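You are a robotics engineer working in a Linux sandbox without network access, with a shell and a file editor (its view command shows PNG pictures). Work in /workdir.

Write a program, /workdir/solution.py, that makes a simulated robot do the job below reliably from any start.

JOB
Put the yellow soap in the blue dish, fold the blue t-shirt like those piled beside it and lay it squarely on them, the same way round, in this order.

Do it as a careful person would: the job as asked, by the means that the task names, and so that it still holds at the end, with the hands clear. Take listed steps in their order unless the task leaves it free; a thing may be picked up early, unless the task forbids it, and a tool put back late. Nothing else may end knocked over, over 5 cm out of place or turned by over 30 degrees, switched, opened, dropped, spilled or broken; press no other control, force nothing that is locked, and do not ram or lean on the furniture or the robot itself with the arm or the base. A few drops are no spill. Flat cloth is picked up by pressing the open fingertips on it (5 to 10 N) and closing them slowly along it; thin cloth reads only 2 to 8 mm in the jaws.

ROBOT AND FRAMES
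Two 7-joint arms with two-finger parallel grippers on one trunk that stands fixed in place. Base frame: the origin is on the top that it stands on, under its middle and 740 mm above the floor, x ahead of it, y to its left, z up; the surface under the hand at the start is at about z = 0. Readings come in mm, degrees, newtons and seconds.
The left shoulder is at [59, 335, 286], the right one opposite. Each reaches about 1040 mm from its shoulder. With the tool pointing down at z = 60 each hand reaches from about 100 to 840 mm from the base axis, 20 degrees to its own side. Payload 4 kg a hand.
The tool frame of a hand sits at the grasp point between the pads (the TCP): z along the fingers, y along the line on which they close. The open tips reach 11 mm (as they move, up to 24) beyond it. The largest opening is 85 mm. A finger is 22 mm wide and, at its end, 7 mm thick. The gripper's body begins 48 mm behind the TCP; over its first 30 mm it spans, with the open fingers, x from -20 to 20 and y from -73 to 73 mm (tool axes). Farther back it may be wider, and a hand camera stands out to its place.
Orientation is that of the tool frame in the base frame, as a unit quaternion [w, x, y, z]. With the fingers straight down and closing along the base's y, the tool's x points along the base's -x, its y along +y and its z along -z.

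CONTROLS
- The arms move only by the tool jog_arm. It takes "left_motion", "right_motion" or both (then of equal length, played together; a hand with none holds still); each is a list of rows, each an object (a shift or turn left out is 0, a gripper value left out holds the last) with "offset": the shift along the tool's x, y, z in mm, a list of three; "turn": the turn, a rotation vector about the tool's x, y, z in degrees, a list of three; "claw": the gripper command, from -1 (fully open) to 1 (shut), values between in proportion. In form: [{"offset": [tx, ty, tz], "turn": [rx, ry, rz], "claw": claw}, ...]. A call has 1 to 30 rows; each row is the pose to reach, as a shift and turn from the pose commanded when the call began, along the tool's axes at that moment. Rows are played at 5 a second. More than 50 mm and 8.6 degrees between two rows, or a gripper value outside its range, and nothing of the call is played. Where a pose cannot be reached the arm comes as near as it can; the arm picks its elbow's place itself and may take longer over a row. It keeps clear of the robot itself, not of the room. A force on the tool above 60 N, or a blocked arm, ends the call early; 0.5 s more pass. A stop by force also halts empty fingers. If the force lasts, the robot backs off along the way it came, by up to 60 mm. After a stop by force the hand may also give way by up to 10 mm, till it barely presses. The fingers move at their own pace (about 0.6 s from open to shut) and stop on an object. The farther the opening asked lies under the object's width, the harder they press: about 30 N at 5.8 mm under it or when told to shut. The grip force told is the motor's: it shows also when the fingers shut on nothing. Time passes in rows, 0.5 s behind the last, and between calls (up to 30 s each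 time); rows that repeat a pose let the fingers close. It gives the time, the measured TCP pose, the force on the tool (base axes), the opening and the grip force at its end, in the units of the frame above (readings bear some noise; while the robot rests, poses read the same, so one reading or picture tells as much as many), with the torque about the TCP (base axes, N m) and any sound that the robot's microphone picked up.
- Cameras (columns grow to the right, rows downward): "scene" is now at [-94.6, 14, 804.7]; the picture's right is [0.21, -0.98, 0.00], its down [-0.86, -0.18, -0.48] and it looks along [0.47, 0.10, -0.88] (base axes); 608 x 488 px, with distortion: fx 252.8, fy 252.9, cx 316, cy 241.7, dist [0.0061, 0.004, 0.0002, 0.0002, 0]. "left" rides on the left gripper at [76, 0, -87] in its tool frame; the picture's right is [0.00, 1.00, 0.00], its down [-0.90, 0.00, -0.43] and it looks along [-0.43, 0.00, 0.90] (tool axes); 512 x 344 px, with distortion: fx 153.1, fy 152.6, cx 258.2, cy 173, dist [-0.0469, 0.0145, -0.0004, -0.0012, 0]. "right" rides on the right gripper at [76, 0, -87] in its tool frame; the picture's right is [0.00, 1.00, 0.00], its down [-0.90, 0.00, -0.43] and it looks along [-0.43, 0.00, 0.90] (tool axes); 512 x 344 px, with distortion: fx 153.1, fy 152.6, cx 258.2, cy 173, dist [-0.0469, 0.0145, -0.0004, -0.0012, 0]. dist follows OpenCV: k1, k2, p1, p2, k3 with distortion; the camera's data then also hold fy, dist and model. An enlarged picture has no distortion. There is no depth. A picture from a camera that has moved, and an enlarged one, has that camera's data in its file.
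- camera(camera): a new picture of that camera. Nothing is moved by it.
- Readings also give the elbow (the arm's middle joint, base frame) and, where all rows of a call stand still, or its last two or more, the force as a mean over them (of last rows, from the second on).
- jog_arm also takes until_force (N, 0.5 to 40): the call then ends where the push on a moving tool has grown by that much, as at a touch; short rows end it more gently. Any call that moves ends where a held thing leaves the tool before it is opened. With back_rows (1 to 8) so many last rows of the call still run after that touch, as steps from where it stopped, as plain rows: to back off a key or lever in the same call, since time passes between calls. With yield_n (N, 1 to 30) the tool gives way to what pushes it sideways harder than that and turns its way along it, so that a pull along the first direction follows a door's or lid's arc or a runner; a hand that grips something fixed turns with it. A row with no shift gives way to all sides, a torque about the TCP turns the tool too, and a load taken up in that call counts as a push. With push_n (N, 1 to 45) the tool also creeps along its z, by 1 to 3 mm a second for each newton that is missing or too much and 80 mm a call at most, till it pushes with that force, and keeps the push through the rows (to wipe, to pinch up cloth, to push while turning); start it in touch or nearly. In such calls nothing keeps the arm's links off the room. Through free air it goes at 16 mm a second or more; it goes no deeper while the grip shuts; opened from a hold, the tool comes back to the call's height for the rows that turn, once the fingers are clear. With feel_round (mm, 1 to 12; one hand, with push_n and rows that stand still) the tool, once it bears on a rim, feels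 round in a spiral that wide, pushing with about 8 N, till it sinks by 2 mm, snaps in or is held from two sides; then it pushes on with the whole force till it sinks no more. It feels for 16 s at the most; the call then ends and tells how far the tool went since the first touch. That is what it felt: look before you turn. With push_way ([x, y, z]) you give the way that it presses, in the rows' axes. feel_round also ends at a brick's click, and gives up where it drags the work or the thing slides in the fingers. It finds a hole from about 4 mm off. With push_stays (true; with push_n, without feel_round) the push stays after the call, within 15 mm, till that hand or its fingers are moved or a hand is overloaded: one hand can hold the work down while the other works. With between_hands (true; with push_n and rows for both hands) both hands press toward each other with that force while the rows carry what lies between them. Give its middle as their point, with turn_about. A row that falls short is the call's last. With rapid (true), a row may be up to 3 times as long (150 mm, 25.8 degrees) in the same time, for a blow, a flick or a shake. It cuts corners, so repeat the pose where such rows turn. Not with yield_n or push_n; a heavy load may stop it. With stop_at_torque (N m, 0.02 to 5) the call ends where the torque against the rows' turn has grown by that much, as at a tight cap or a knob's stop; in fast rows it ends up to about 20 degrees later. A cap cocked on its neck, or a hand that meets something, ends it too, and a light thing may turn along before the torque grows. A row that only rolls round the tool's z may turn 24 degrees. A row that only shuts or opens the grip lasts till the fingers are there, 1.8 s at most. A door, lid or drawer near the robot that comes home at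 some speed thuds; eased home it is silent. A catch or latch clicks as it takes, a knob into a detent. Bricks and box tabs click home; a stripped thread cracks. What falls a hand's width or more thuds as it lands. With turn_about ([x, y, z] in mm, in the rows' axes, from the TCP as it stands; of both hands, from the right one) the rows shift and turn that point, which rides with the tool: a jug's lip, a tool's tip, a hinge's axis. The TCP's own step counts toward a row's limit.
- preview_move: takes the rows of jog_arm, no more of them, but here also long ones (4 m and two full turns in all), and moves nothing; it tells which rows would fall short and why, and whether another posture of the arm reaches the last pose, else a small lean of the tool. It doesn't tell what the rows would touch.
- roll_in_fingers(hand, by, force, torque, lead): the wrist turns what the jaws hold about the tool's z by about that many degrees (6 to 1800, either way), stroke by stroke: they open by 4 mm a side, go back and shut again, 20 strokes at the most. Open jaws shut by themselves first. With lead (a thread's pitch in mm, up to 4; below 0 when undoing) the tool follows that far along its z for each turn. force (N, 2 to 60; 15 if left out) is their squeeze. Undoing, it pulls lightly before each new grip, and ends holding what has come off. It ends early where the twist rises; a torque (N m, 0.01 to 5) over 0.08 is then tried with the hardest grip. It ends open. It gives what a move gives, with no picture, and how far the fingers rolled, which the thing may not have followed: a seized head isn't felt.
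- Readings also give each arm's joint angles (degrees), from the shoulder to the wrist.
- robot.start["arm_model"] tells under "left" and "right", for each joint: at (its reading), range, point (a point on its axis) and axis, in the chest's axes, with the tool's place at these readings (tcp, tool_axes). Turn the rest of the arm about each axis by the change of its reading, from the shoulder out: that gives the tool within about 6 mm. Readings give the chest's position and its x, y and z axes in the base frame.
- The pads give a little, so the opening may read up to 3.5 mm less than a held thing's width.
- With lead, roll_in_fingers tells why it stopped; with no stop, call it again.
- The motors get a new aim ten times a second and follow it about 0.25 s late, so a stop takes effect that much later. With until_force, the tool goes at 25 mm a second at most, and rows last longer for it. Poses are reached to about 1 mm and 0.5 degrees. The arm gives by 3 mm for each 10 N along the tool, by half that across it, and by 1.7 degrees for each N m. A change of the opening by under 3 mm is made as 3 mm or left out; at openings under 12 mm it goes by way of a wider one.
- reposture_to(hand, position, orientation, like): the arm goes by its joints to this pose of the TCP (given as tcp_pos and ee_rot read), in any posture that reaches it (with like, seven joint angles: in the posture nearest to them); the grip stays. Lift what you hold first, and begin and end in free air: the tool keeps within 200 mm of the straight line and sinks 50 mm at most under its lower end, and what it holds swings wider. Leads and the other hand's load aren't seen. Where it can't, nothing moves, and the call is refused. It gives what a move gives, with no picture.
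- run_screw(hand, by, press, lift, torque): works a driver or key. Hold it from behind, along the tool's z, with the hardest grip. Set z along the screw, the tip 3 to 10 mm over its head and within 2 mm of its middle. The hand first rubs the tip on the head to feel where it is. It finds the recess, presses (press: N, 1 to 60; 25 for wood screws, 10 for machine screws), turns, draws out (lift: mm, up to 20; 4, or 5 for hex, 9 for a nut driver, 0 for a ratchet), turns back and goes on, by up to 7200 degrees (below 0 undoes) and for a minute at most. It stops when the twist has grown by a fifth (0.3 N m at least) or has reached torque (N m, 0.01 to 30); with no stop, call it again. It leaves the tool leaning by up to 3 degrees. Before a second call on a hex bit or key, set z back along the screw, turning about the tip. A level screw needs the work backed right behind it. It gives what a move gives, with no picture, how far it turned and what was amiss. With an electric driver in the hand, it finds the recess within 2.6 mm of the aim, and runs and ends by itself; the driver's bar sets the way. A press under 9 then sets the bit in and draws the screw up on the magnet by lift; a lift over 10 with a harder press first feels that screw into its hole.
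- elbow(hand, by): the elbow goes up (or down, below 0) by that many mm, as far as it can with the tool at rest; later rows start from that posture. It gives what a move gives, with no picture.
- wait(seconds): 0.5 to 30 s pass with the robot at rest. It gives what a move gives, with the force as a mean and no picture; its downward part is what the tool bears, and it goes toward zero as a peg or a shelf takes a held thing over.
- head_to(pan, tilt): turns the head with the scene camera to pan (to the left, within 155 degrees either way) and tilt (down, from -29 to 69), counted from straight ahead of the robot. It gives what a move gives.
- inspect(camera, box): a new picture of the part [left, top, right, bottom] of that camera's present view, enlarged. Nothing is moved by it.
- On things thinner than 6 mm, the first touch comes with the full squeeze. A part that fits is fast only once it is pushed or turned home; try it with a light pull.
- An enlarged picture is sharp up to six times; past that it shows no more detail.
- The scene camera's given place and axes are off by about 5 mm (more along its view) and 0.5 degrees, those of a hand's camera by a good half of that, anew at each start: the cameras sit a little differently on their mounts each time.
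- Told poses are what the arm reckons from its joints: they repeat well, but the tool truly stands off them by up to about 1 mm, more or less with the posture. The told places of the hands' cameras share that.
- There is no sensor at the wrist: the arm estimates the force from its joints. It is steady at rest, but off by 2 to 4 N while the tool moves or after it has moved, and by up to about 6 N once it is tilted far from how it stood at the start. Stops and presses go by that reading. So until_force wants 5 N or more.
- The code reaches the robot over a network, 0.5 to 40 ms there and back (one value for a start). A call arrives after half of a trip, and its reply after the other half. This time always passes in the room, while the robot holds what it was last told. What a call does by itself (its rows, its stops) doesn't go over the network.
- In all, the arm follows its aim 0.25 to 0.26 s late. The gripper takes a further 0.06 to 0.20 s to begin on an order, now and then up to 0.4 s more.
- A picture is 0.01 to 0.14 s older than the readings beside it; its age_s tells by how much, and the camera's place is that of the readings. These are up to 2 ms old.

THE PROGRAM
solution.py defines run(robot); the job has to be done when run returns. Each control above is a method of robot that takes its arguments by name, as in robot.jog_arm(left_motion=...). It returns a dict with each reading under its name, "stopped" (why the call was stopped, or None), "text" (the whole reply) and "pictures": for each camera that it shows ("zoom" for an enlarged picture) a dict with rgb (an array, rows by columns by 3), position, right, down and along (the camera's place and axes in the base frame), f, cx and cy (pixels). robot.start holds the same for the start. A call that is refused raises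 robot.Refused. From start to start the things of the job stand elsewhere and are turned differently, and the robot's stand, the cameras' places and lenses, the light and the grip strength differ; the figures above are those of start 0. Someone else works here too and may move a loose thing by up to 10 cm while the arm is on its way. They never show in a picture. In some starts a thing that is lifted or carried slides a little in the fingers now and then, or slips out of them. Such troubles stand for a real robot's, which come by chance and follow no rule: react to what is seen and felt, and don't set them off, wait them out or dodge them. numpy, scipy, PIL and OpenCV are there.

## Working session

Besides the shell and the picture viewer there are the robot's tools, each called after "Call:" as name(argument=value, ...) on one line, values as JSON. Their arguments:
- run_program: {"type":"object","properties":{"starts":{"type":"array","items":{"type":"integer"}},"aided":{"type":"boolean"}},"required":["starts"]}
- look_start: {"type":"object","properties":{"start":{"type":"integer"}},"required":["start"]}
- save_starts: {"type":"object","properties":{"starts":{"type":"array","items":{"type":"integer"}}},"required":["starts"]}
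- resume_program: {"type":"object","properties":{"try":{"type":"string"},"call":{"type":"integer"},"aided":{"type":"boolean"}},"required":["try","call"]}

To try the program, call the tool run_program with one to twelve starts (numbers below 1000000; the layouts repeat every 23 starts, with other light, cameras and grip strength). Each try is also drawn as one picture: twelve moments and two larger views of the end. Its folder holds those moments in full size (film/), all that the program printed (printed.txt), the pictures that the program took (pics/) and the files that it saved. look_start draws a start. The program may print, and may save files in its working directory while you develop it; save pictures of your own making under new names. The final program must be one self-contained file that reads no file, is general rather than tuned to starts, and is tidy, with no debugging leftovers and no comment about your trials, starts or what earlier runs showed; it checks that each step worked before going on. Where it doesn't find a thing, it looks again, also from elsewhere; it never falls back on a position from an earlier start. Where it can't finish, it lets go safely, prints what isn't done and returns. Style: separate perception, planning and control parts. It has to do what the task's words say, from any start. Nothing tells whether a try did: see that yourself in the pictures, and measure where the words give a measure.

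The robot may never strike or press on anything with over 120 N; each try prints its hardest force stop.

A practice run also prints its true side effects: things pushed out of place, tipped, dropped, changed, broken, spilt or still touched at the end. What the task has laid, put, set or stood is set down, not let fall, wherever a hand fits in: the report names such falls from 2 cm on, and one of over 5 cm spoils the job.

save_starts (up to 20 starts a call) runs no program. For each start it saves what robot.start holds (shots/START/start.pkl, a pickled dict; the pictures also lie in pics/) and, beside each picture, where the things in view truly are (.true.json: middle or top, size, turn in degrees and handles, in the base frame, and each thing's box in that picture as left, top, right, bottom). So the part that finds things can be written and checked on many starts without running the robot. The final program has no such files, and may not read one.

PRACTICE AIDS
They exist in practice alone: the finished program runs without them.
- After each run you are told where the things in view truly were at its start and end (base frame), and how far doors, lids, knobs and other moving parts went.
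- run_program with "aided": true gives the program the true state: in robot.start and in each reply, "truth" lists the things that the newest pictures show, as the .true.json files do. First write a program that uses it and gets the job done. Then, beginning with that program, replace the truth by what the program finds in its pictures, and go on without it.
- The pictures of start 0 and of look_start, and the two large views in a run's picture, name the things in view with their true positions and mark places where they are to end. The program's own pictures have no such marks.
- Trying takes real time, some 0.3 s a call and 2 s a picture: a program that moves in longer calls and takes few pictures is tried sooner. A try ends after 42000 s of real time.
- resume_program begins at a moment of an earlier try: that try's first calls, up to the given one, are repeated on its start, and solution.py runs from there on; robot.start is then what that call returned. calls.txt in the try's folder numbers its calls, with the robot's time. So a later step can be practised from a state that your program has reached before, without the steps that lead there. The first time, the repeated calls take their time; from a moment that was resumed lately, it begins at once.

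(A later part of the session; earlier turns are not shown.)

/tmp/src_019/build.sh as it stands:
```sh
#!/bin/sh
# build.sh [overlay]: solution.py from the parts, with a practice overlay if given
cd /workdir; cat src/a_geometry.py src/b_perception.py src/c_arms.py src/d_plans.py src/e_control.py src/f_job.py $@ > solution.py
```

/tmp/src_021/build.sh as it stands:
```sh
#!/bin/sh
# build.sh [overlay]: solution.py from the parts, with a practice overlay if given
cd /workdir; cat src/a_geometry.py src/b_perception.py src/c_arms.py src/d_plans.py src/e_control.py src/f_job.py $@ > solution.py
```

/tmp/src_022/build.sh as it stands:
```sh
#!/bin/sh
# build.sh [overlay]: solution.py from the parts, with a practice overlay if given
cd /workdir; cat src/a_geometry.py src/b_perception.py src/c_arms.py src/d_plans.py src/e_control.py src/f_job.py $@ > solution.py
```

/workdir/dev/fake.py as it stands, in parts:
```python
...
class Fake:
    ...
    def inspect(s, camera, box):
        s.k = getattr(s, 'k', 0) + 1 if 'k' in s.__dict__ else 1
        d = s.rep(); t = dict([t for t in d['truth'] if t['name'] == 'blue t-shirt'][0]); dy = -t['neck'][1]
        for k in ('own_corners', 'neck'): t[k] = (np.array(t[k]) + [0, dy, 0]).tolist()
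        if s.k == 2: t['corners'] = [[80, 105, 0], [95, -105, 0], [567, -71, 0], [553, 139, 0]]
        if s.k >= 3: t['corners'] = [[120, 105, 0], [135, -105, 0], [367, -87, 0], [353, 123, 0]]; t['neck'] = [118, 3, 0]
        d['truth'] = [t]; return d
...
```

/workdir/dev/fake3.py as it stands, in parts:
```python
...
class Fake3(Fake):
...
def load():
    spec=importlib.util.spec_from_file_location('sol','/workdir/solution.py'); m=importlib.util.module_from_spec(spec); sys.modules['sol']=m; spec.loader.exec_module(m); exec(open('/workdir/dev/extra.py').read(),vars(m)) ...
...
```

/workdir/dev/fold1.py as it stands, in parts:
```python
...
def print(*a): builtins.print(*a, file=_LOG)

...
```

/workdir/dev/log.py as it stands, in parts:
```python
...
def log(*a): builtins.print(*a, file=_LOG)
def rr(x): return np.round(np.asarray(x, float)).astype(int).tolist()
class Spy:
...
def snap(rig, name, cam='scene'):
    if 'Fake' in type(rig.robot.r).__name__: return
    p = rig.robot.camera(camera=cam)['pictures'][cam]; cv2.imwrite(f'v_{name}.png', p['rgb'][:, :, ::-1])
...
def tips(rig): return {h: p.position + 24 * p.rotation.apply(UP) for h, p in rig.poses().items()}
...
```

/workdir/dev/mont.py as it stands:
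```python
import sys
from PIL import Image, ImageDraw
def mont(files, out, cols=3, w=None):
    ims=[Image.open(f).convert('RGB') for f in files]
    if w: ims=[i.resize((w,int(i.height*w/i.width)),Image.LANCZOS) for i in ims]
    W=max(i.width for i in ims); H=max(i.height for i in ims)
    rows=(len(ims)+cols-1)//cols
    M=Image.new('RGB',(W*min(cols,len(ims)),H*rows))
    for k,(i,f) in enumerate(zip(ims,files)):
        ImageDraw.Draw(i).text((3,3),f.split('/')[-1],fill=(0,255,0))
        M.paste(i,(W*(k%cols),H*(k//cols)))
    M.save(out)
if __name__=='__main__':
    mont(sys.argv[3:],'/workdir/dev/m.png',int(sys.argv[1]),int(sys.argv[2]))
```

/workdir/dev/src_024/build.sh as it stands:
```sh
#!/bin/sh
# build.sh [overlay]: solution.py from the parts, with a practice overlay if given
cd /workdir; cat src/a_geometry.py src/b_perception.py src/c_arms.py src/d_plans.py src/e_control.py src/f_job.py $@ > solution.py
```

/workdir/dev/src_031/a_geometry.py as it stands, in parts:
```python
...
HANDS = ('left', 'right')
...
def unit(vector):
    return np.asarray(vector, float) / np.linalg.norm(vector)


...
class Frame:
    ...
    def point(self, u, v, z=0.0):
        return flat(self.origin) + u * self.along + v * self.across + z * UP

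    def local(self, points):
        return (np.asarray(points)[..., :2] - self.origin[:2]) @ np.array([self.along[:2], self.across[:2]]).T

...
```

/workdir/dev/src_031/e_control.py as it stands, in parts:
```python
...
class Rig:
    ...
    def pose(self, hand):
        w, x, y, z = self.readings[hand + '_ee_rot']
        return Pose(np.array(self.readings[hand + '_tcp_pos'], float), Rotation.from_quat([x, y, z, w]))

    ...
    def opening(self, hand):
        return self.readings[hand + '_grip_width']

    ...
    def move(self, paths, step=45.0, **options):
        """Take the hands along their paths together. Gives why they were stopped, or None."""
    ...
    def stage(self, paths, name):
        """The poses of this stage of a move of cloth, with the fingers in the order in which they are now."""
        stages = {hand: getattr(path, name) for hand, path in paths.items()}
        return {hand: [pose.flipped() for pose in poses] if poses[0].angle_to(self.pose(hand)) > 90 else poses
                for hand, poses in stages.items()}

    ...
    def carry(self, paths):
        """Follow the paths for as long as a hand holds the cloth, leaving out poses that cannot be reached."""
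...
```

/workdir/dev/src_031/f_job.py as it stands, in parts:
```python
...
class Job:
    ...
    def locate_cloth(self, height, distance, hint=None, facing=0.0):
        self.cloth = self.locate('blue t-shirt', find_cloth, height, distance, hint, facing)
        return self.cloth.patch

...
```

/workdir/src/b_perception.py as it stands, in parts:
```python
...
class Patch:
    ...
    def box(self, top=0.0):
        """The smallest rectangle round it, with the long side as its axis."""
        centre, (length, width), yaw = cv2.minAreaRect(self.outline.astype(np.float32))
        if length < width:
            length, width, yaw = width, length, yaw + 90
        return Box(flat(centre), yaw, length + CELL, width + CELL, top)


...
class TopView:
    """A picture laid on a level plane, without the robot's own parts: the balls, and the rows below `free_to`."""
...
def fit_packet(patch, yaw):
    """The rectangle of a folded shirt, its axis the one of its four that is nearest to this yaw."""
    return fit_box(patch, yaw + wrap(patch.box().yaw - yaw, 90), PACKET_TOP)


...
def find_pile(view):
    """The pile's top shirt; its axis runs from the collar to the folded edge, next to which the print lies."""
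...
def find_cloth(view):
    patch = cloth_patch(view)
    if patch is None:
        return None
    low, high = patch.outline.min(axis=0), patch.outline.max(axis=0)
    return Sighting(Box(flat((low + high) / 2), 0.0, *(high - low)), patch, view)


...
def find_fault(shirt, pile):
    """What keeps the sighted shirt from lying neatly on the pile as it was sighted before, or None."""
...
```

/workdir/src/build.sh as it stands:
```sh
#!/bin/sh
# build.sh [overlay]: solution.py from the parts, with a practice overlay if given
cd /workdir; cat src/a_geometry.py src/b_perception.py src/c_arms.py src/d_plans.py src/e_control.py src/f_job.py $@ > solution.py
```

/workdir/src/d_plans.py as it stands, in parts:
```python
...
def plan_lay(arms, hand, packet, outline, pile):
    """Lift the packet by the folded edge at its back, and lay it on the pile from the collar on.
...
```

```bash
cd /workdir; for r in 013 021 022 023 027 029; do echo "run $r"; for f in runs/${r}_*/log.txt; do echo -n "$(basename $(dirname $f) | sed 's/.*start//'): "; grep "SEEN blue" $f | grep -o "'top_z': [0-9]*" | awk '{printf "%s ",$2}'; echo -n " | "; done; echo; done; python dev/mont.py 4 380 runs/029_start{106,109,120,132,36,63,65,69,73,74,97,143}/v_freeR.png
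```

```text
run 013
0: 7 19 24 37 38 76  | 1: 7 23 24 38 37 78 78  | 10: 7 41 42 45 41 80 78  | 11: 7 29 23 39 39 76 76  | 2: 7 30 25 37 35 77 78  | 3: 7 29 25 38 37 73  | 4: 7 20 27 37 37 75 76  | 5: 7 35 35 45 40 73 74  | 6: 7 21 55 48 45 79  | 7: 7 20 25 35 46 79 79  | 8: 7 18 24 35 34 77 76  | 9: 7 34 50 53 53 94  | 
run 021
0: 7 18 43 40 38 86 89 89  | 10: 7 21 36 38 36 80 76 77  | 11: 7 30 28 34 33 83 86 85  | 13: 7 23 26 34 33 77  | 14: 7 32 31 36 35 81 82 85  | 16: 7 34 32 34 38 82 84 84  | 17: 7 27 31 38 37 79 83 84  | 19: 7 34 33 36 35 85 81 81  | 2: 7 34 26 35 34 80 81 82  | 5: 7 35 36 39 36 79 80 80  | 6: 7 37 37 34 34 77 75 76  | 8: 7 27 31 38 40 85 82 84  | 
run 022
0: 7 34 37 34 35 85  | 10: 7 33 31 34 34 88  | 11: 7 32 28 35 37 79  | 12: 7 22 25 39 39 81  | 13: 7 31 32 40 40 81  | 14: 7 35 35 36 35 81  | 16: 7 21 28 34 35 84  | 17: 7 18 24 35 34 82  | 2: 7 24 31 32 31 77  | 5: 7 37 38 35 35 82  | 7: 7 26 34 39 39 82  | 8: 7 35 32 39 41 86  | 
run 023
24: 7 30 35 35 35 81  | 26: 7 40 34 40 39 80  | 27: 7 29 27 36 35 80  | 28: 7 25 22 38 39 85  | 29: 7 20 31 36 35 83  | 31: 7 29 28 33 39 78  | 32: 7 29 28 40 39 85  | 33: 7 28 25 35 34 84  | 38: 7 35 34 35 33 81  | 39: 7 34 30 38 36 82  | 41: 7 28 30 35 35 91  | 42: 7 27 35 33 32 83  | 
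run 027
35: 7 35 38 34 34 88  | 36: 7 26 28 35 34 78  | 49: 7 34 33 32 33 80  | 54: 7 38 32 36 37 79  | 62: 7 34 37 38 35 80  | 63: 7 21 29 35 41 77  | 65: 7 32 31 36 35 78  | 69: 7 37 41 36 35 82  | 73: 7 23 36 38 35 78  | 74: 7 37 33 36 34 84  | 79: 7 40 38 39 38 82  | 87: 7 33 40 36 36 81  | 
run 029
106: 7 36 39 35 35 83  | 109: 7 37 31 36 35 82  | 120: 7 35 36 40 39 83  | 132: 7 38 36 39 38 79  | 143: 7 35 42 36 35 89  | 36: 7 19 31 37 35 81  | 63: 7 30 25 41 39 87  | 65: 7 25 27 34 33 86  | 69: 7 41 36 35 36 82  | 73: 7 18 30 39 38 79  | 74: 7 27 33 35 36 85  | 97: 7 25 41 39 37 81  | 
```

View /workdir/dev/m.png

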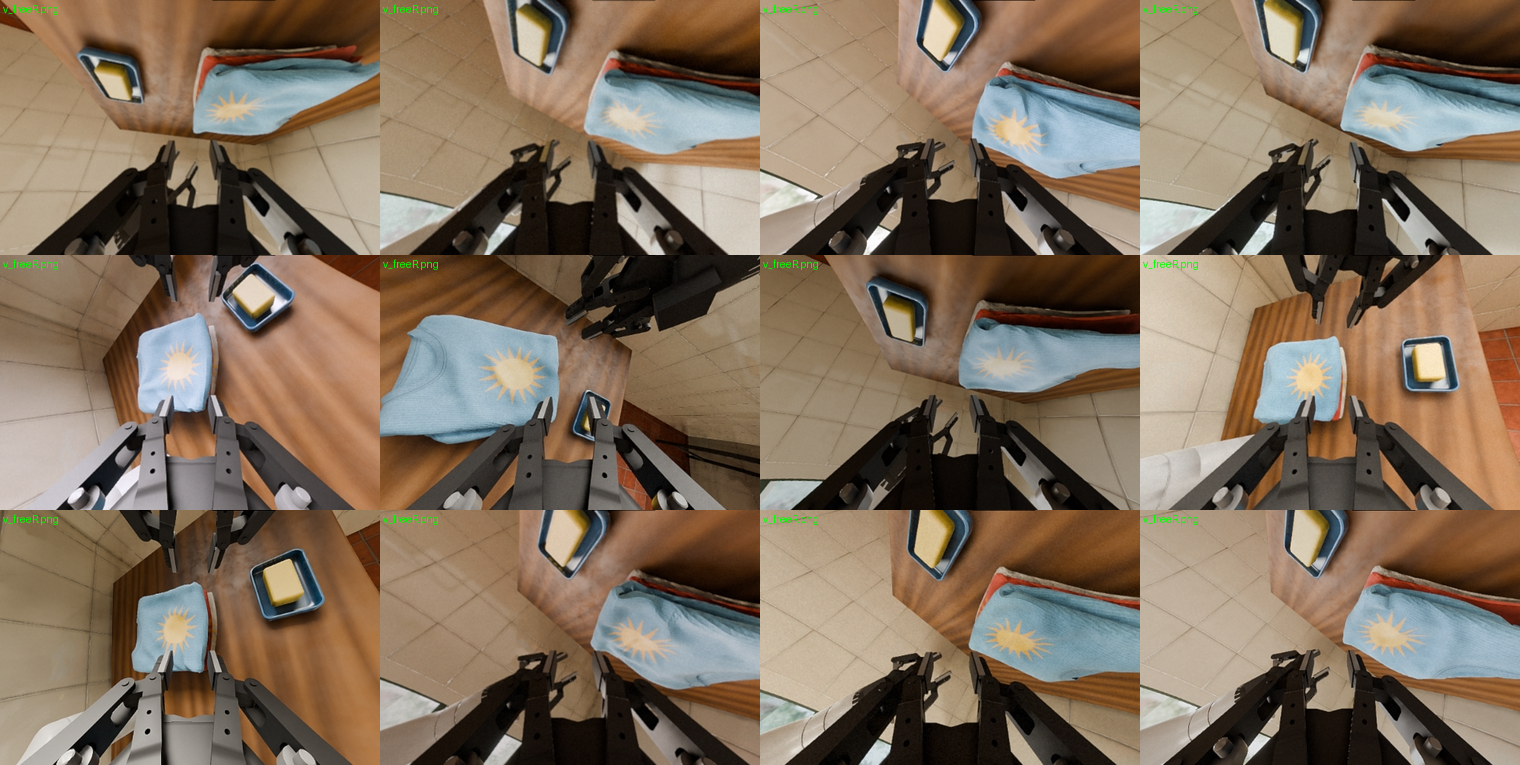

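```bash
cd /workdir
cat > dev/o_r2.py <<'E'
import json
SRC = '/workdir/runs/031_start214/pics/'
def saved(name, error=np.zeros(3)):
    p = json.load(open(SRC + name + '_left.json')); p['rgb'] = cv2.imread(SRC + name + '_left.png')[:, :, ::-1].copy()
    y = np.array(p['right']); x = -0.9 * np.array(p['down']) - 0.43 * np.array(p['along']); x = unit(x); R = np.array([x, y, np.cross(x, y)]).T
    p['position'] = np.array(p['position']) - R @ error; return p, R
def restore(job, top=41.0):
    (a, _), (b, R) = saved('024'), saved('030')
    e = R.T @ ((find_pile(TopView(b, [], top - 10)).box.origin - find_pile(TopView(a, [], top - 10)).box.origin) / 2)
    job.rig.camera_errors['left'] = e
    job.cloth = find_cloth(TopView(saved('128', e)[0], [], 12)); pile = find_pile(TopView(saved('132', e)[0], [], top - 10))
    job.pile = replace(pile.box, top=top); packet = fit_packet(job.cloth.patch, 0)
    log('RESTORED', np.round(e, 1), job.pile, packet); return pile, packet
def state(job, name, pictures=True):
    rig = job.rig; T = tips(rig); F = job.pile
    zoom_at(rig, name, F.point(0, 0, 100), 65)
    if pictures: snap(rig, name + 'R', 'right'); snap(rig, name + 'L', 'left')
    t = TRUTH.get('blue t-shirt'); L = lambda q: rr([*F.local(np.array(q)), q[2]])
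    if t: log('STATE', name, 'tips', *[L(T[h]) for h in HANDS], 'centre', L(t['centre']), 'neck', L(t['neck']), 'own', *map(L, t['own_corners']), 'corners', *map(L, t['corners']), 'top', t['top_z'])
def zoom_at(rig, name, point, half=60, cam='scene'):
    p = json.load(open(SRC + '000_scene.json')); d = point - np.array(p['position'])
    c = p['cx'] + p['f'] * (d @ p['right']) / (d @ p['along']); r = p['cy'] + p['f'] * (d @ p['down']) / (d @ p['along'])
    p = rig.robot.inspect(camera=cam, box=[max(int(c - half), 0), max(int(r - half), 0), int(c + half), int(r + half)])['pictures']['zoom']; cv2.imwrite(f'v_{name}.png', p['rgb'][:, :, ::-1])
def experiment(job, pile, packet):
    rig = job.rig; log('GRIP', rig.opening('left'), rig.opening('right'))
    paths = {h: plan_lay(rig.arms, h, packet, job.cloth.patch.outline, job.pile) for h in HANDS}
    log('LIFT MISS', *[np.round(rig.pose(h).position - paths[h].lift[0].position, 1) for h in HANDS])
    rig.carry(rig.stage(paths, 'carry')); state(job, 'held')
    rig.move(rig.stage(paths, 'release'), 25.0); state(job, 'free')
    job.locate_cloth(job.pile.top + 16, 330, job.pile.origin, facing=None); log('FAULT', find_fault(job.cloth, pile))
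def run(robot):
    try:
        job = Job(Spy(robot)); experiment(job, *restore(job))
    except Exception: log(traceback.format_exc())
E
src/build.sh dev/log.py dev/o_r2.py
mkdir -p /tmp/f; cd /tmp/f; python - <<'E'
import sys,pickle; sys.path.insert(0,'/workdir/dev')
from fake3 import *
m=load(); f=Fake3(7,m); job=m.Job(m.Spy(f)); m.restore(job); print(open('log.txt').read())
E
```

```text
RESTORED [0.3 1.1 0. ] Box(origin=array([264.52414154, 472.31615942,   0.        ]), yaw=-7.373691497815421, length=np.float64(229.20024599858246), width=np.float64(206.55837428790915), top=41.0) Box(origin=array([442.40542147,  99.71069945,   0.        ]), yaw=-5.066480814217644, length=np.float64(231.38208584545674), width=np.float64(187.31317241160616), top=20.0)
```

Call:
resume_program(try="031_start214", call=111, aided=true)

```text
start 214: the program ran to its end; ended at 354 s after 15 calls; force stops 0; side effects: none; picture: runs/032_start214/film.png
truly, at the start (base frame, mm): yellow soap middle [416.0, 295.0, 15.0], turned 83.0 degrees; stain soap dish top [495.0, 470.0, 4.0], turned 90.0 degrees; blue t-shirt middle [301.0, -31.0, 2.0], its own corners (two of the hem, then the upper outer ends) [[547.0, 170.0, 2.0], [573.0, -194.0, 3.0], [194.0, -313.0, 3.0], [155.0, 234.0, 3.0]], the middle of its top edge [78.0, -46.0, 2.0], 100% lying open; blue dish middle [495.0, 470.0, 11.0], turned 90.0 degrees; folded red t-shirt middle [263.0, 469.0, 31.0], turned 83.0 degrees; folded white t-shirt middle [266.0, 483.0, 10.0], turned 81.0 degrees
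truly, at the end (base frame, mm): yellow soap middle [496.0, 471.0, 19.0], turned -180.0 degrees; stain soap dish top [495.0, 470.0, 4.0], turned 90.0 degrees; blue t-shirt middle [287.0, 470.0, 57.0], its own corners (two of the hem, then the upper outer ends) [[175.0, 429.0, 48.0], [180.0, 518.0, 52.0], [235.0, 417.0, 55.0], [252.0, 519.0, 58.0]], the middle of its top edge [163.0, 496.0, 43.0], 25% lying open; folded red t-shirt middle [263.0, 469.0, 31.0], turned 83.0 degrees; folded white t-shirt middle [266.0, 483.0, 10.0], turned 81.0 degrees; blue dish middle [495.0, 470.0, 11.0], turned 90.0 degrees
```

```bash
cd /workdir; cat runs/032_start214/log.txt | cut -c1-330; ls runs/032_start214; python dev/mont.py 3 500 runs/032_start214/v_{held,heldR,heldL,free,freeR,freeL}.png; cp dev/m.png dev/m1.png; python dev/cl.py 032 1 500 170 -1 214
```

```text
RESTORED [0.3 1.1 0. ] Box(origin=array([264.52414154, 472.31615942,   0.        ]), yaw=-7.373691497815421, length=np.float64(229.20024599858246), width=np.float64(206.55837428790915), top=41.0) Box(origin=array([442.40542147,  99.71069945,   0.        ]), yaw=-5.066480814217644, length=np.float64(231.38208584545674), width=np.
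GRIP 7.5 8.2
LIFT MISS [-0.5  0.1 -3.2] [ 0.2 -1.3 -3.4]
1 jog t=323.8 real=2435 L[240, 532, 311] F[1, 0, -2] w=7.5 g=13.4 R[231, 407, 306] F[0, 0, -2] w=8.2 g=29.5 E29 
2 jog t=328.9 real=2605 L[373, 516, 80] F[-1, 0, 0] w=7.1 g=13.1 R[355, 390, 84] F[-1, 0, 1] w=7.5 g=28.6 E336 
STATE held tips [90, 57, 60] [89, -58, 66] centre [21, 0, 56] neck [-104, 10, 43] own [-83, -54, 48] [-90, 34, 52] [-22, -59, 55] [-18, 45, 58] corners [-97, -82, 52] [99, -93, 71] [101, 89, 71] [-97, 95, 49] top 84.0
6 jog t=331.8 real=2685 L[411, 511, 165] F[0, 0, -1] w=40.5 g=0.0 R[392, 385, 166] F[-1, 0, -3] w=39.4 g=0.1 E317 
STATE free tips [128, 57, 144] [128, -58, 147] centre [23, 1, 57] neck [-104, 10, 43] own [-83, -54, 48] [-90, 34, 52] [-22, -59, 55] [-18, 45, 58] corners [-98, -83, 52] [109, -94, 80] [115, 89, 60] [-97, 95, 49] top 86.0
10 jog t=336.4 real=2705 R[575, 2, 195] F[1, 0, -1] w=85.3 g=0.1 E317 
11 jog t=339.9 real=2719 R[391, -430, 233] F[0, 1, -2] w=85.3 g=0.0 E317 
12 rep t=342.9 real=2731 R[392, -431, 233] F[0, 0, -2] w=85.3 g=0.1 E317 
13 jog t=346.1 real=2742 L[227, 447, 300] F[1, 0, -1] w=85.3 g=0.0 E-25 
14 rep t=353.6 real=2774 L[228, 446, 300] F[2, -1, 0] w=85.3 g=0.1 E120 
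SEEN blue t-shirt [270, 472] [0, 244, 224] truth {'centre': [287, 470, 57], 'corners': [[157, 403, 52], [361, 365, 80], [390, 546, 60], [181, 579, 49]], 'top_z': 86, 'own_corners': [[175, 429, 48], [180, 518, 52], [235, 417, 55], [252, 519, 58]], 'lies_open': 0, 'neck': [163, 496, 43]}
FAULT None
calls.txt
cloth1.pkl
film
film.png
log.txt
pics
printed.txt
solution.py
v_free.png
v_freeL.png
v_freeR.png
v_held.png
v_heldL.png
v_heldR.png
```

View /workdir/dev/m1.png

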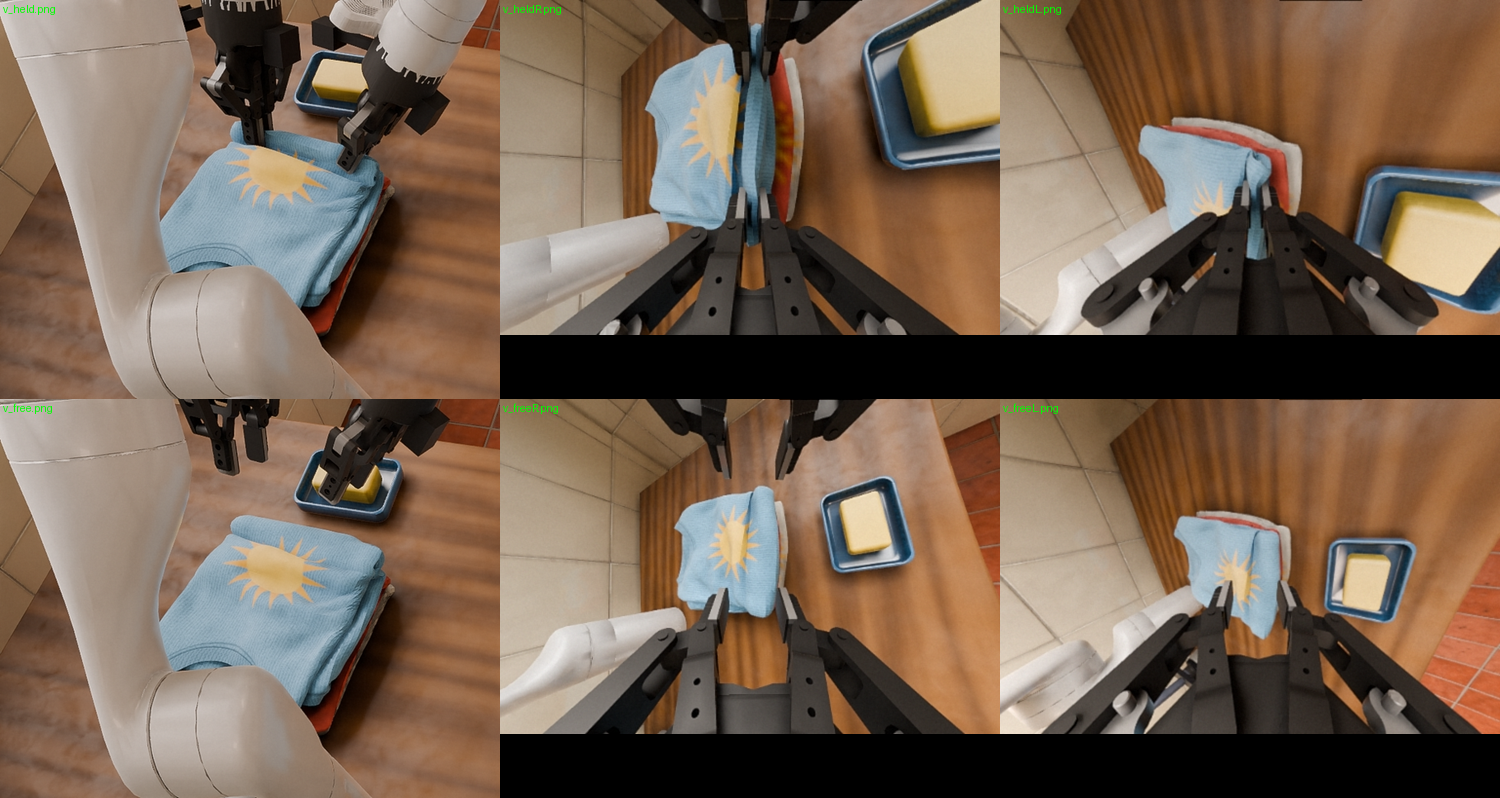

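View /workdir/dev/m.png

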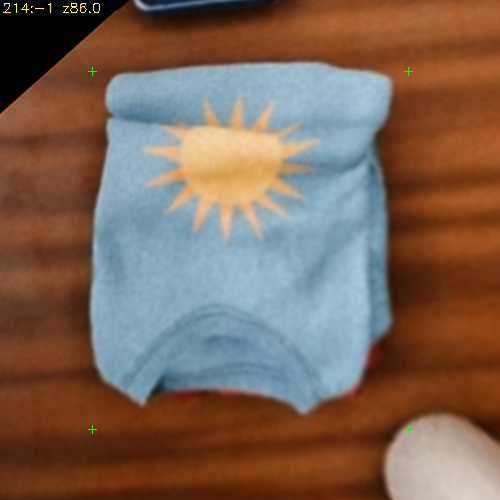

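```bash
cd /workdir; cat > dev/o_r3.py <<'E'
def experiment(job, pile, packet):
    rig = job.rig
    paths = {h: plan_lay(rig.arms, h, packet, job.cloth.patch.outline, job.pile) for h in HANDS}
    C = rig.stage(paths, 'carry'); log(len(C['left']))
    for k, (a, b) in enumerate(((0, 12), (12, 13), (13, 14), (14, 15), (15, 17), (17, 19))):
        rig.carry({h: p[a:b] for h, p in C.items()}); state(job, f's{k}')
    rig.move(rig.stage(paths, 'release'), 25.0); state(job, 'free', False)
    job.locate_cloth(job.pile.top + 16, 330, job.pile.origin, facing=None); log('FAULT', find_fault(job.cloth, pile))
E
src/build.sh dev/log.py dev/o_r2.py dev/o_r3.py; python -m py_compile solution.py
```

```text
(no output)
```

Call:
resume_program(try="031_start214", call=111, aided=true)

```text
start 214: the program ran to its end; ended at 359 s after 33 calls; force stops 0; side effects: none; picture: runs/033_start214/film.png
truly, at the start (base frame, mm): yellow soap middle [416.0, 295.0, 15.0], turned 83.0 degrees; stain soap dish top [495.0, 470.0, 4.0], turned 90.0 degrees; blue t-shirt middle [301.0, -31.0, 2.0], its own corners (two of the hem, then the upper outer ends) [[547.0, 170.0, 2.0], [573.0, -194.0, 3.0], [194.0, -313.0, 3.0], [155.0, 234.0, 3.0]], the middle of its top edge [78.0, -46.0, 2.0], 100% lying open; blue dish middle [495.0, 470.0, 11.0], turned 90.0 degrees; folded red t-shirt middle [263.0, 469.0, 31.0], turned 83.0 degrees; folded white t-shirt middle [266.0, 483.0, 10.0], turned 81.0 degrees
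truly, at the end (base frame, mm): yellow soap middle [496.0, 471.0, 19.0], turned -180.0 degrees; stain soap dish top [495.0, 470.0, 4.0], turned 90.0 degrees; blue t-shirt middle [287.0, 469.0, 57.0], its own corners (two of the hem, then the upper outer ends) [[180.0, 424.0, 47.0], [182.0, 520.0, 53.0], [236.0, 420.0, 52.0], [249.0, 515.0, 59.0]], the middle of its top edge [162.0, 497.0, 43.0], 26% lying open; folded red t-shirt middle [263.0, 469.0, 31.0], turned 83.0 degrees; folded white t-shirt middle [266.0, 483.0, 10.0], turned 81.0 degrees; blue dish middle [495.0, 470.0, 11.0], turned 90.0 degrees
```

```bash
cd /workdir; grep -E "STATE|FAULT|Trace|Error" runs/033_start214/log.txt | cut -c1-330; python dev/mont.py 4 390 runs/033_start214/v_{s0,s1,s2,s3,s0L,s1L,s2L,s3L,s0R,s1R,s2R,s3R,s4,s5,s5R,free}.png
```

```text
STATE s0 tips [-124, 59, 286] [-123, -57, 285] centre [-125, 1, 197] neck [-135, 3, 70] own [-117, -54, 75] [-125, 36, 74] [-126, -60, 151] [-141, 45, 159] corners [-139, -89, 224] [-88, -93, 99] [-74, 79, 101] [-137, 87, 269] top 307.0
STATE s1 tips [-124, 57, 266] [-124, -58, 265] centre [-121, -2, 178] neck [-125, 0, 51] own [-110, -60, 56] [-114, 31, 54] [-121, -63, 131] [-137, 41, 138] corners [-140, -89, 229] [-80, -95, 82] [-68, 79, 83] [-137, 85, 248] top 287.0
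STATE s2 tips [-88, 58, 247] [-88, -58, 248] centre [-88, -1, 160] neck [-116, 7, 43] own [-91, -54, 43] [-101, 33, 44] [-88, -56, 112] [-110, 40, 121] corners [-113, -81, 69] [-51, -91, 63] [-46, 79, 61] [-131, 67, 48] top 269.0
STATE s3 tips [-52, 57, 217] [-53, -58, 220] centre [-55, 0, 134] neck [-116, 11, 43] own [-84, -54, 43] [-97, 33, 50] [-45, -56, 79] [-60, 39, 93] corners [-118, -73, 40] [-27, -100, 112] [-26, 85, 141] [-106, 91, 51] top 242.0
STATE s4 tips [18, 58, 146] [20, -57, 150] centre [-5, 0, 85] neck [-110, 13, 44] own [-81, -55, 46] [-89, 35, 53] [-24, -54, 52] [-24, 39, 58] corners [-107, -80, 46] [49, -92, 91] [38, 88, 91] [-113, 69, 45] top 170.0
STATE s5 tips [90, 58, 59] [90, -58, 65] centre [22, -1, 56] neck [-105, 11, 43] own [-77, -59, 47] [-88, 37, 53] [-22, -56, 52] [-21, 40, 59] corners [-102, -82, 53] [99, -93, 70] [101, 90, 71] [-84, 100, 43] top 83.0
STATE free tips [127, 58, 145] [128, -58, 148] centre [23, 0, 57] neck [-105, 11, 43] own [-78, -59, 47] [-88, 37, 53] [-22, -56, 52] [-21, 40, 59] corners [-103, -82, 51] [113, -94, 70] [116, 89, 66] [-84, 100, 43] top 84.0
FAULT None
```

View /workdir/dev/m.png

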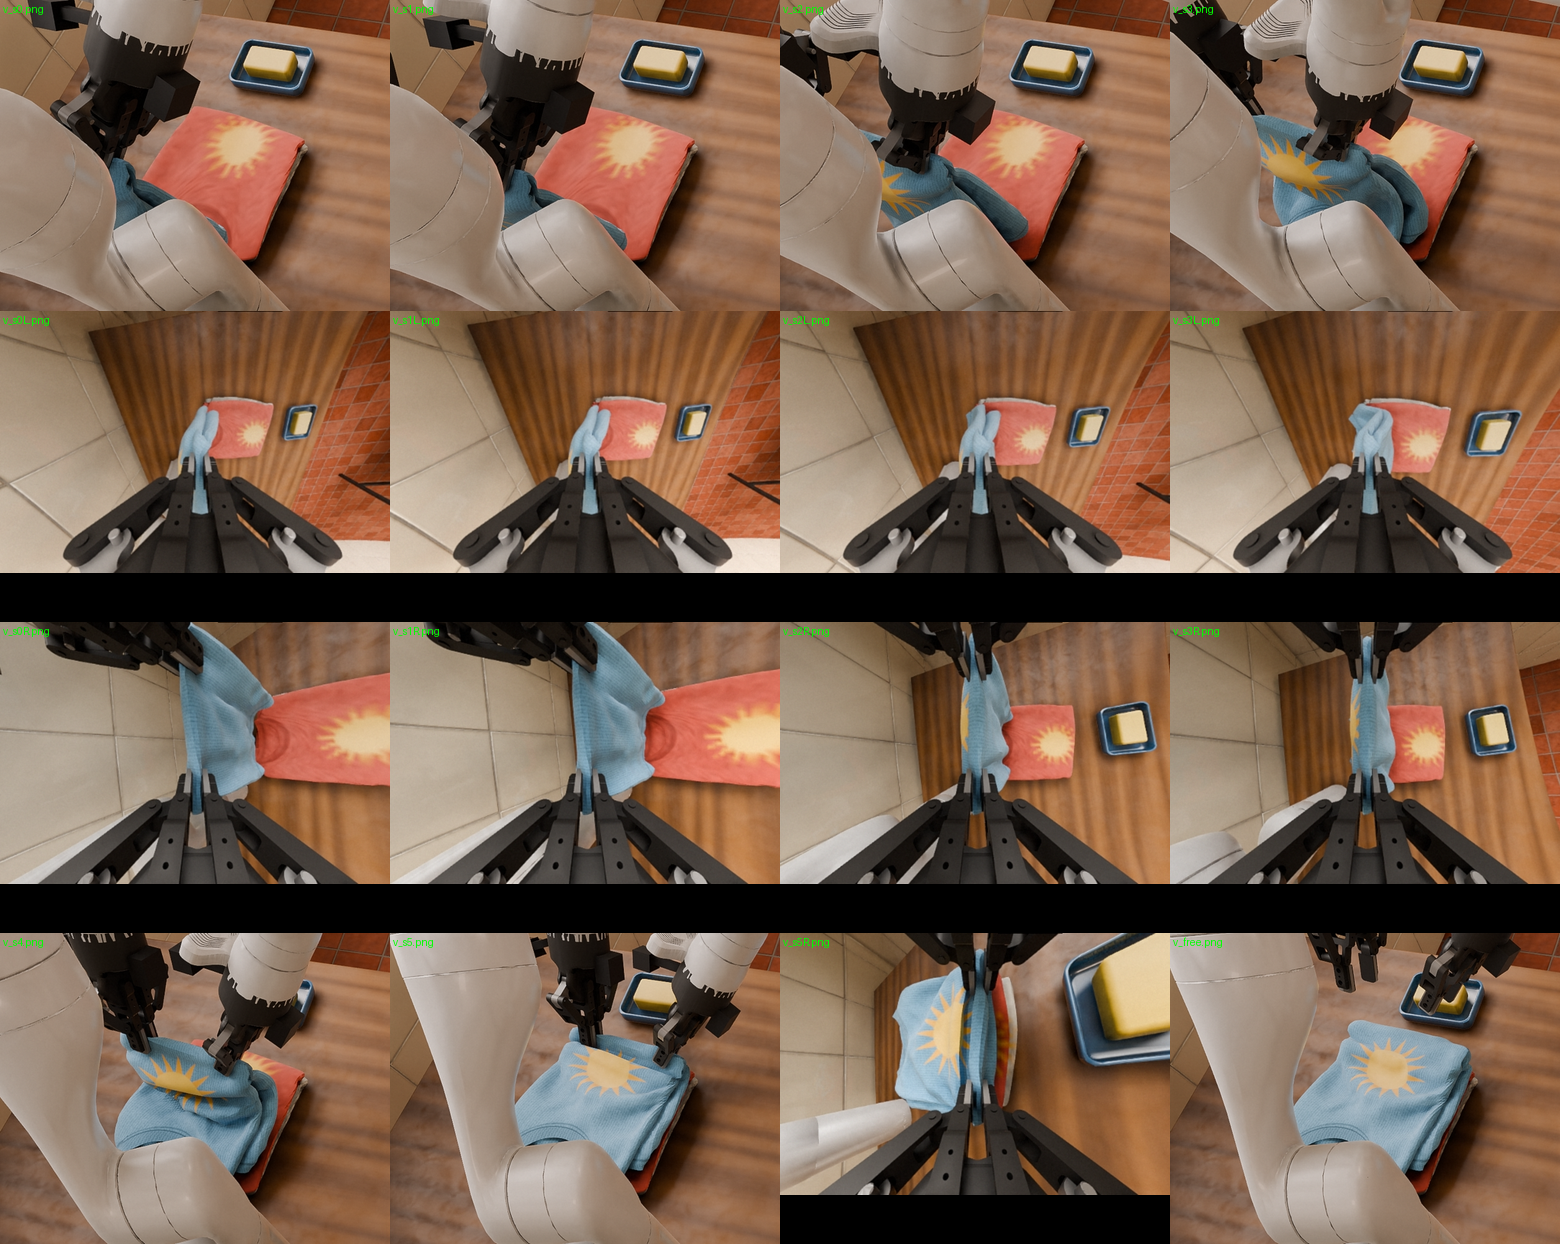

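```bash
cd /workdir; echo "LAY_BULGE = 1.15" > dev/o_x.py; src/build.sh dev/log.py dev/o_r2.py dev/o_x.py; python -m py_compile solution.py
```

```text
(no output)
```

Call:
resume_program(try="031_start214", call=111, aided=true)

```text
start 214: the program ran to its end; ended at 355 s after 15 calls; force stops 0; side effects: none; picture: runs/034_start214/film.png
truly, at the start (base frame, mm): yellow soap middle [416.0, 295.0, 15.0], turned 83.0 degrees; stain soap dish top [495.0, 470.0, 4.0], turned 90.0 degrees; blue t-shirt middle [301.0, -31.0, 2.0], its own corners (two of the hem, then the upper outer ends) [[547.0, 170.0, 2.0], [573.0, -194.0, 3.0], [194.0, -313.0, 3.0], [155.0, 234.0, 3.0]], the middle of its top edge [78.0, -46.0, 2.0], 100% lying open; blue dish middle [495.0, 470.0, 11.0], turned 90.0 degrees; folded red t-shirt middle [263.0, 469.0, 31.0], turned 83.0 degrees; folded white t-shirt middle [266.0, 483.0, 10.0], turned 81.0 degrees
truly, at the end (base frame, mm): yellow soap middle [496.0, 471.0, 19.0], turned -180.0 degrees; stain soap dish top [495.0, 470.0, 4.0], turned 90.0 degrees; blue t-shirt middle [277.0, 472.0, 55.0], its own corners (two of the hem, then the upper outer ends) [[167.0, 430.0, 46.0], [169.0, 528.0, 51.0], [221.0, 421.0, 56.0], [242.0, 524.0, 59.0]], the middle of its top edge [154.0, 495.0, 43.0], 26% lying open; folded red t-shirt middle [263.0, 469.0, 31.0], turned 83.0 degrees; folded white t-shirt middle [266.0, 483.0, 10.0], turned 81.0 degrees; blue dish middle [495.0, 470.0, 11.0], turned 90.0 degrees
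```

```bash
cd /workdir; cat > dev/rv.sh <<'E'
#!/bin/sh
# rv.sh RUN start: states and views of a resumed lay
cd /workdir; grep -E "STATE|FAULT|Trace|Error" runs/$1_start$2/log.txt | cut -c1-300
python dev/cl.py $1 1 400 170 -1 $2; cp dev/m.png /tmp/top.png
python dev/mont.py 4 400 runs/$1_start$2/v_held.png runs/$1_start$2/v_heldR.png runs/$1_start$2/v_free.png /tmp/top.png
E
chmod +x dev/rv.sh; dev/rv.sh 034 214
```

```text
STATE held tips [89, 58, 60] [89, -58, 64] centre [11, 1, 56] neck [-113, 8, 43] own [-91, -54, 46] [-102, 43, 52] [-37, -56, 56] [-28, 48, 59] corners [-104, -84, 51] [98, -93, 71] [99, 90, 71] [-103, 101, 45] top 83.0
STATE free tips [129, 58, 143] [127, -58, 149] centre [12, 1, 55] neck [-113, 8, 43] own [-91, -54, 46] [-102, 43, 51] [-37, -56, 56] [-29, 48, 59] corners [-105, -84, 51] [112, -92, 75] [111, 92, 50] [-103, 101, 45] top 81.0
FAULT None
```

View /workdir/dev/m.png

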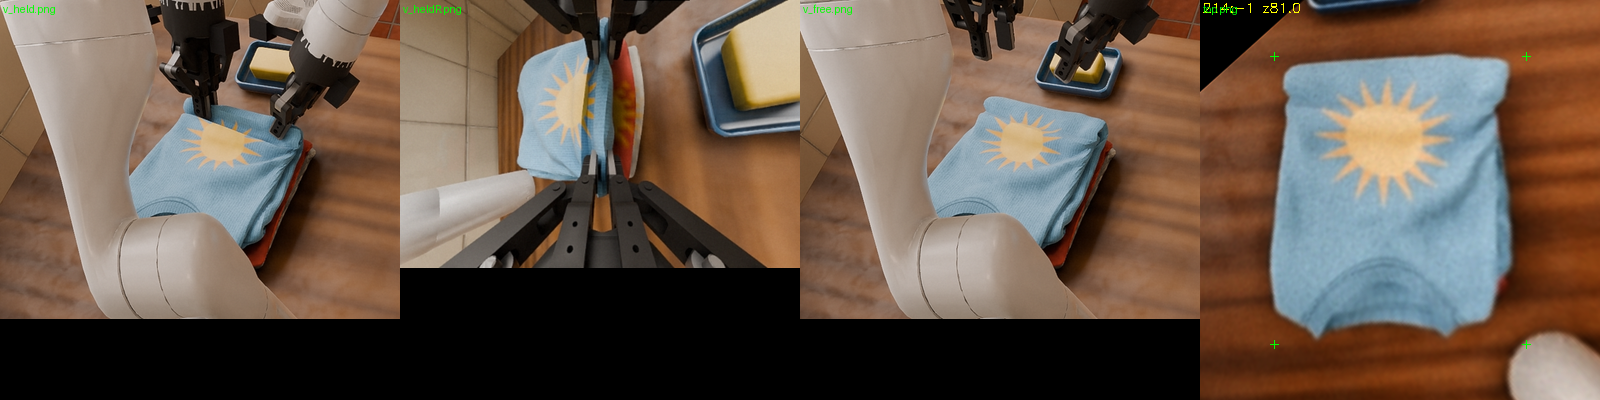

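```bash
cd /workdir; echo "LAY_BULGE = 1.03" > dev/o_x.py; src/build.sh dev/log.py dev/o_r2.py dev/o_x.py
```

```text
(no output)
```

Call:
resume_program(try="031_start214", call=111, aided=true)

```text
start 214: the program ran to its end; ended at 355 s after 15 calls; force stops 0; side effects: none; picture: runs/035_start214/film.png
truly, at the start (base frame, mm): yellow soap middle [416.0, 295.0, 15.0], turned 83.0 degrees; stain soap dish top [495.0, 470.0, 4.0], turned 90.0 degrees; blue t-shirt middle [301.0, -31.0, 2.0], its own corners (two of the hem, then the upper outer ends) [[547.0, 170.0, 2.0], [573.0, -194.0, 3.0], [194.0, -313.0, 3.0], [155.0, 234.0, 3.0]], the middle of its top edge [78.0, -46.0, 2.0], 100% lying open; blue dish middle [495.0, 470.0, 11.0], turned 90.0 degrees; folded red t-shirt middle [263.0, 469.0, 31.0], turned 83.0 degrees; folded white t-shirt middle [266.0, 483.0, 10.0], turned 81.0 degrees
truly, at the end (base frame, mm): yellow soap middle [496.0, 471.0, 19.0], turned -180.0 degrees; stain soap dish top [495.0, 470.0, 4.0], turned 90.0 degrees; blue t-shirt middle [276.0, 471.0, 55.0], its own corners (two of the hem, then the upper outer ends) [[167.0, 430.0, 51.0], [166.0, 524.0, 51.0], [218.0, 421.0, 58.0], [241.0, 520.0, 61.0]], the middle of its top edge [153.0, 494.0, 43.0], 26% lying open; folded red t-shirt middle [263.0, 469.0, 31.0], turned 83.0 degrees; folded white t-shirt middle [266.0, 483.0, 10.0], turned 81.0 degrees; blue dish middle [495.0, 470.0, 11.0], turned 90.0 degrees
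```

```bash
cd /workdir; dev/rv.sh 035 214; cp dev/m.png /tmp/a.png; echo "LAY_BULGE, PACKET_DRAG = 1.15, 12.0" > dev/o_x.py; src/build.sh dev/log.py dev/o_r2.py dev/o_x.py
```

```text
STATE held tips [91, 57, 60] [89, -58, 65] centre [11, 0, 56] neck [-113, 7, 43] own [-90, -54, 51] [-103, 39, 52] [-40, -57, 58] [-29, 44, 62] corners [-103, -87, 51] [99, -93, 71] [101, 89, 71] [-102, 98, 44] top 84.0
STATE free tips [127, 58, 144] [127, -58, 149] centre [12, 0, 55] neck [-113, 7, 43] own [-91, -54, 51] [-104, 39, 51] [-40, -57, 58] [-29, 44, 61] corners [-104, -87, 51] [112, -94, 70] [112, 90, 49] [-103, 98, 44] top 80.0
FAULT None
```

Call:
resume_program(try="031_start214", call=111, aided=true)

```text
start 214: the program ran to its end; ended at 354 s after 15 calls; force stops 0; side effects: none; picture: runs/036_start214/film.png
truly, at the start (base frame, mm): yellow soap middle [416.0, 295.0, 15.0], turned 83.0 degrees; stain soap dish top [495.0, 470.0, 4.0], turned 90.0 degrees; blue t-shirt middle [301.0, -31.0, 2.0], its own corners (two of the hem, then the upper outer ends) [[547.0, 170.0, 2.0], [573.0, -194.0, 3.0], [194.0, -313.0, 3.0], [155.0, 234.0, 3.0]], the middle of its top edge [78.0, -46.0, 2.0], 100% lying open; blue dish middle [495.0, 470.0, 11.0], turned 90.0 degrees; folded red t-shirt middle [263.0, 469.0, 31.0], turned 83.0 degrees; folded white t-shirt middle [266.0, 483.0, 10.0], turned 81.0 degrees
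truly, at the end (base frame, mm): yellow soap middle [496.0, 471.0, 19.0], turned -180.0 degrees; stain soap dish top [495.0, 470.0, 4.0], turned 90.0 degrees; blue t-shirt middle [276.0, 470.0, 55.0], its own corners (two of the hem, then the upper outer ends) [[165.0, 423.0, 45.0], [168.0, 523.0, 53.0], [219.0, 418.0, 51.0], [235.0, 516.0, 62.0]], the middle of its top edge [149.0, 493.0, 43.0], 26% lying open; folded red t-shirt middle [263.0, 469.0, 31.0], turned 83.0 degrees; folded white t-shirt middle [266.0, 483.0, 10.0], turned 81.0 degrees; blue dish middle [495.0, 470.0, 11.0], turned 90.0 degrees
```

```bash
cd /workdir; dev/rv.sh 036 214; cp dev/m.png /tmp/b.png; python dev/mont.py 1 1600 /tmp/a.png /tmp/b.png
```

```text
STATE held tips [89, 57, 59] [89, -58, 64] centre [11, -1, 56] neck [-116, 6, 43] own [-92, -62, 45] [-102, 38, 53] [-37, -60, 51] [-34, 40, 63] corners [-105, -87, 51] [98, -93, 71] [100, 89, 70] [-103, 99, 45] top 83.0
STATE free tips [128, 58, 144] [127, -58, 149] centre [12, -1, 55] neck [-117, 6, 43] own [-92, -62, 45] [-102, 38, 53] [-38, -60, 51] [-35, 40, 62] corners [-105, -87, 50] [111, -93, 66] [110, 91, 49] [-103, 98, 44] top 82.0
FAULT None
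```

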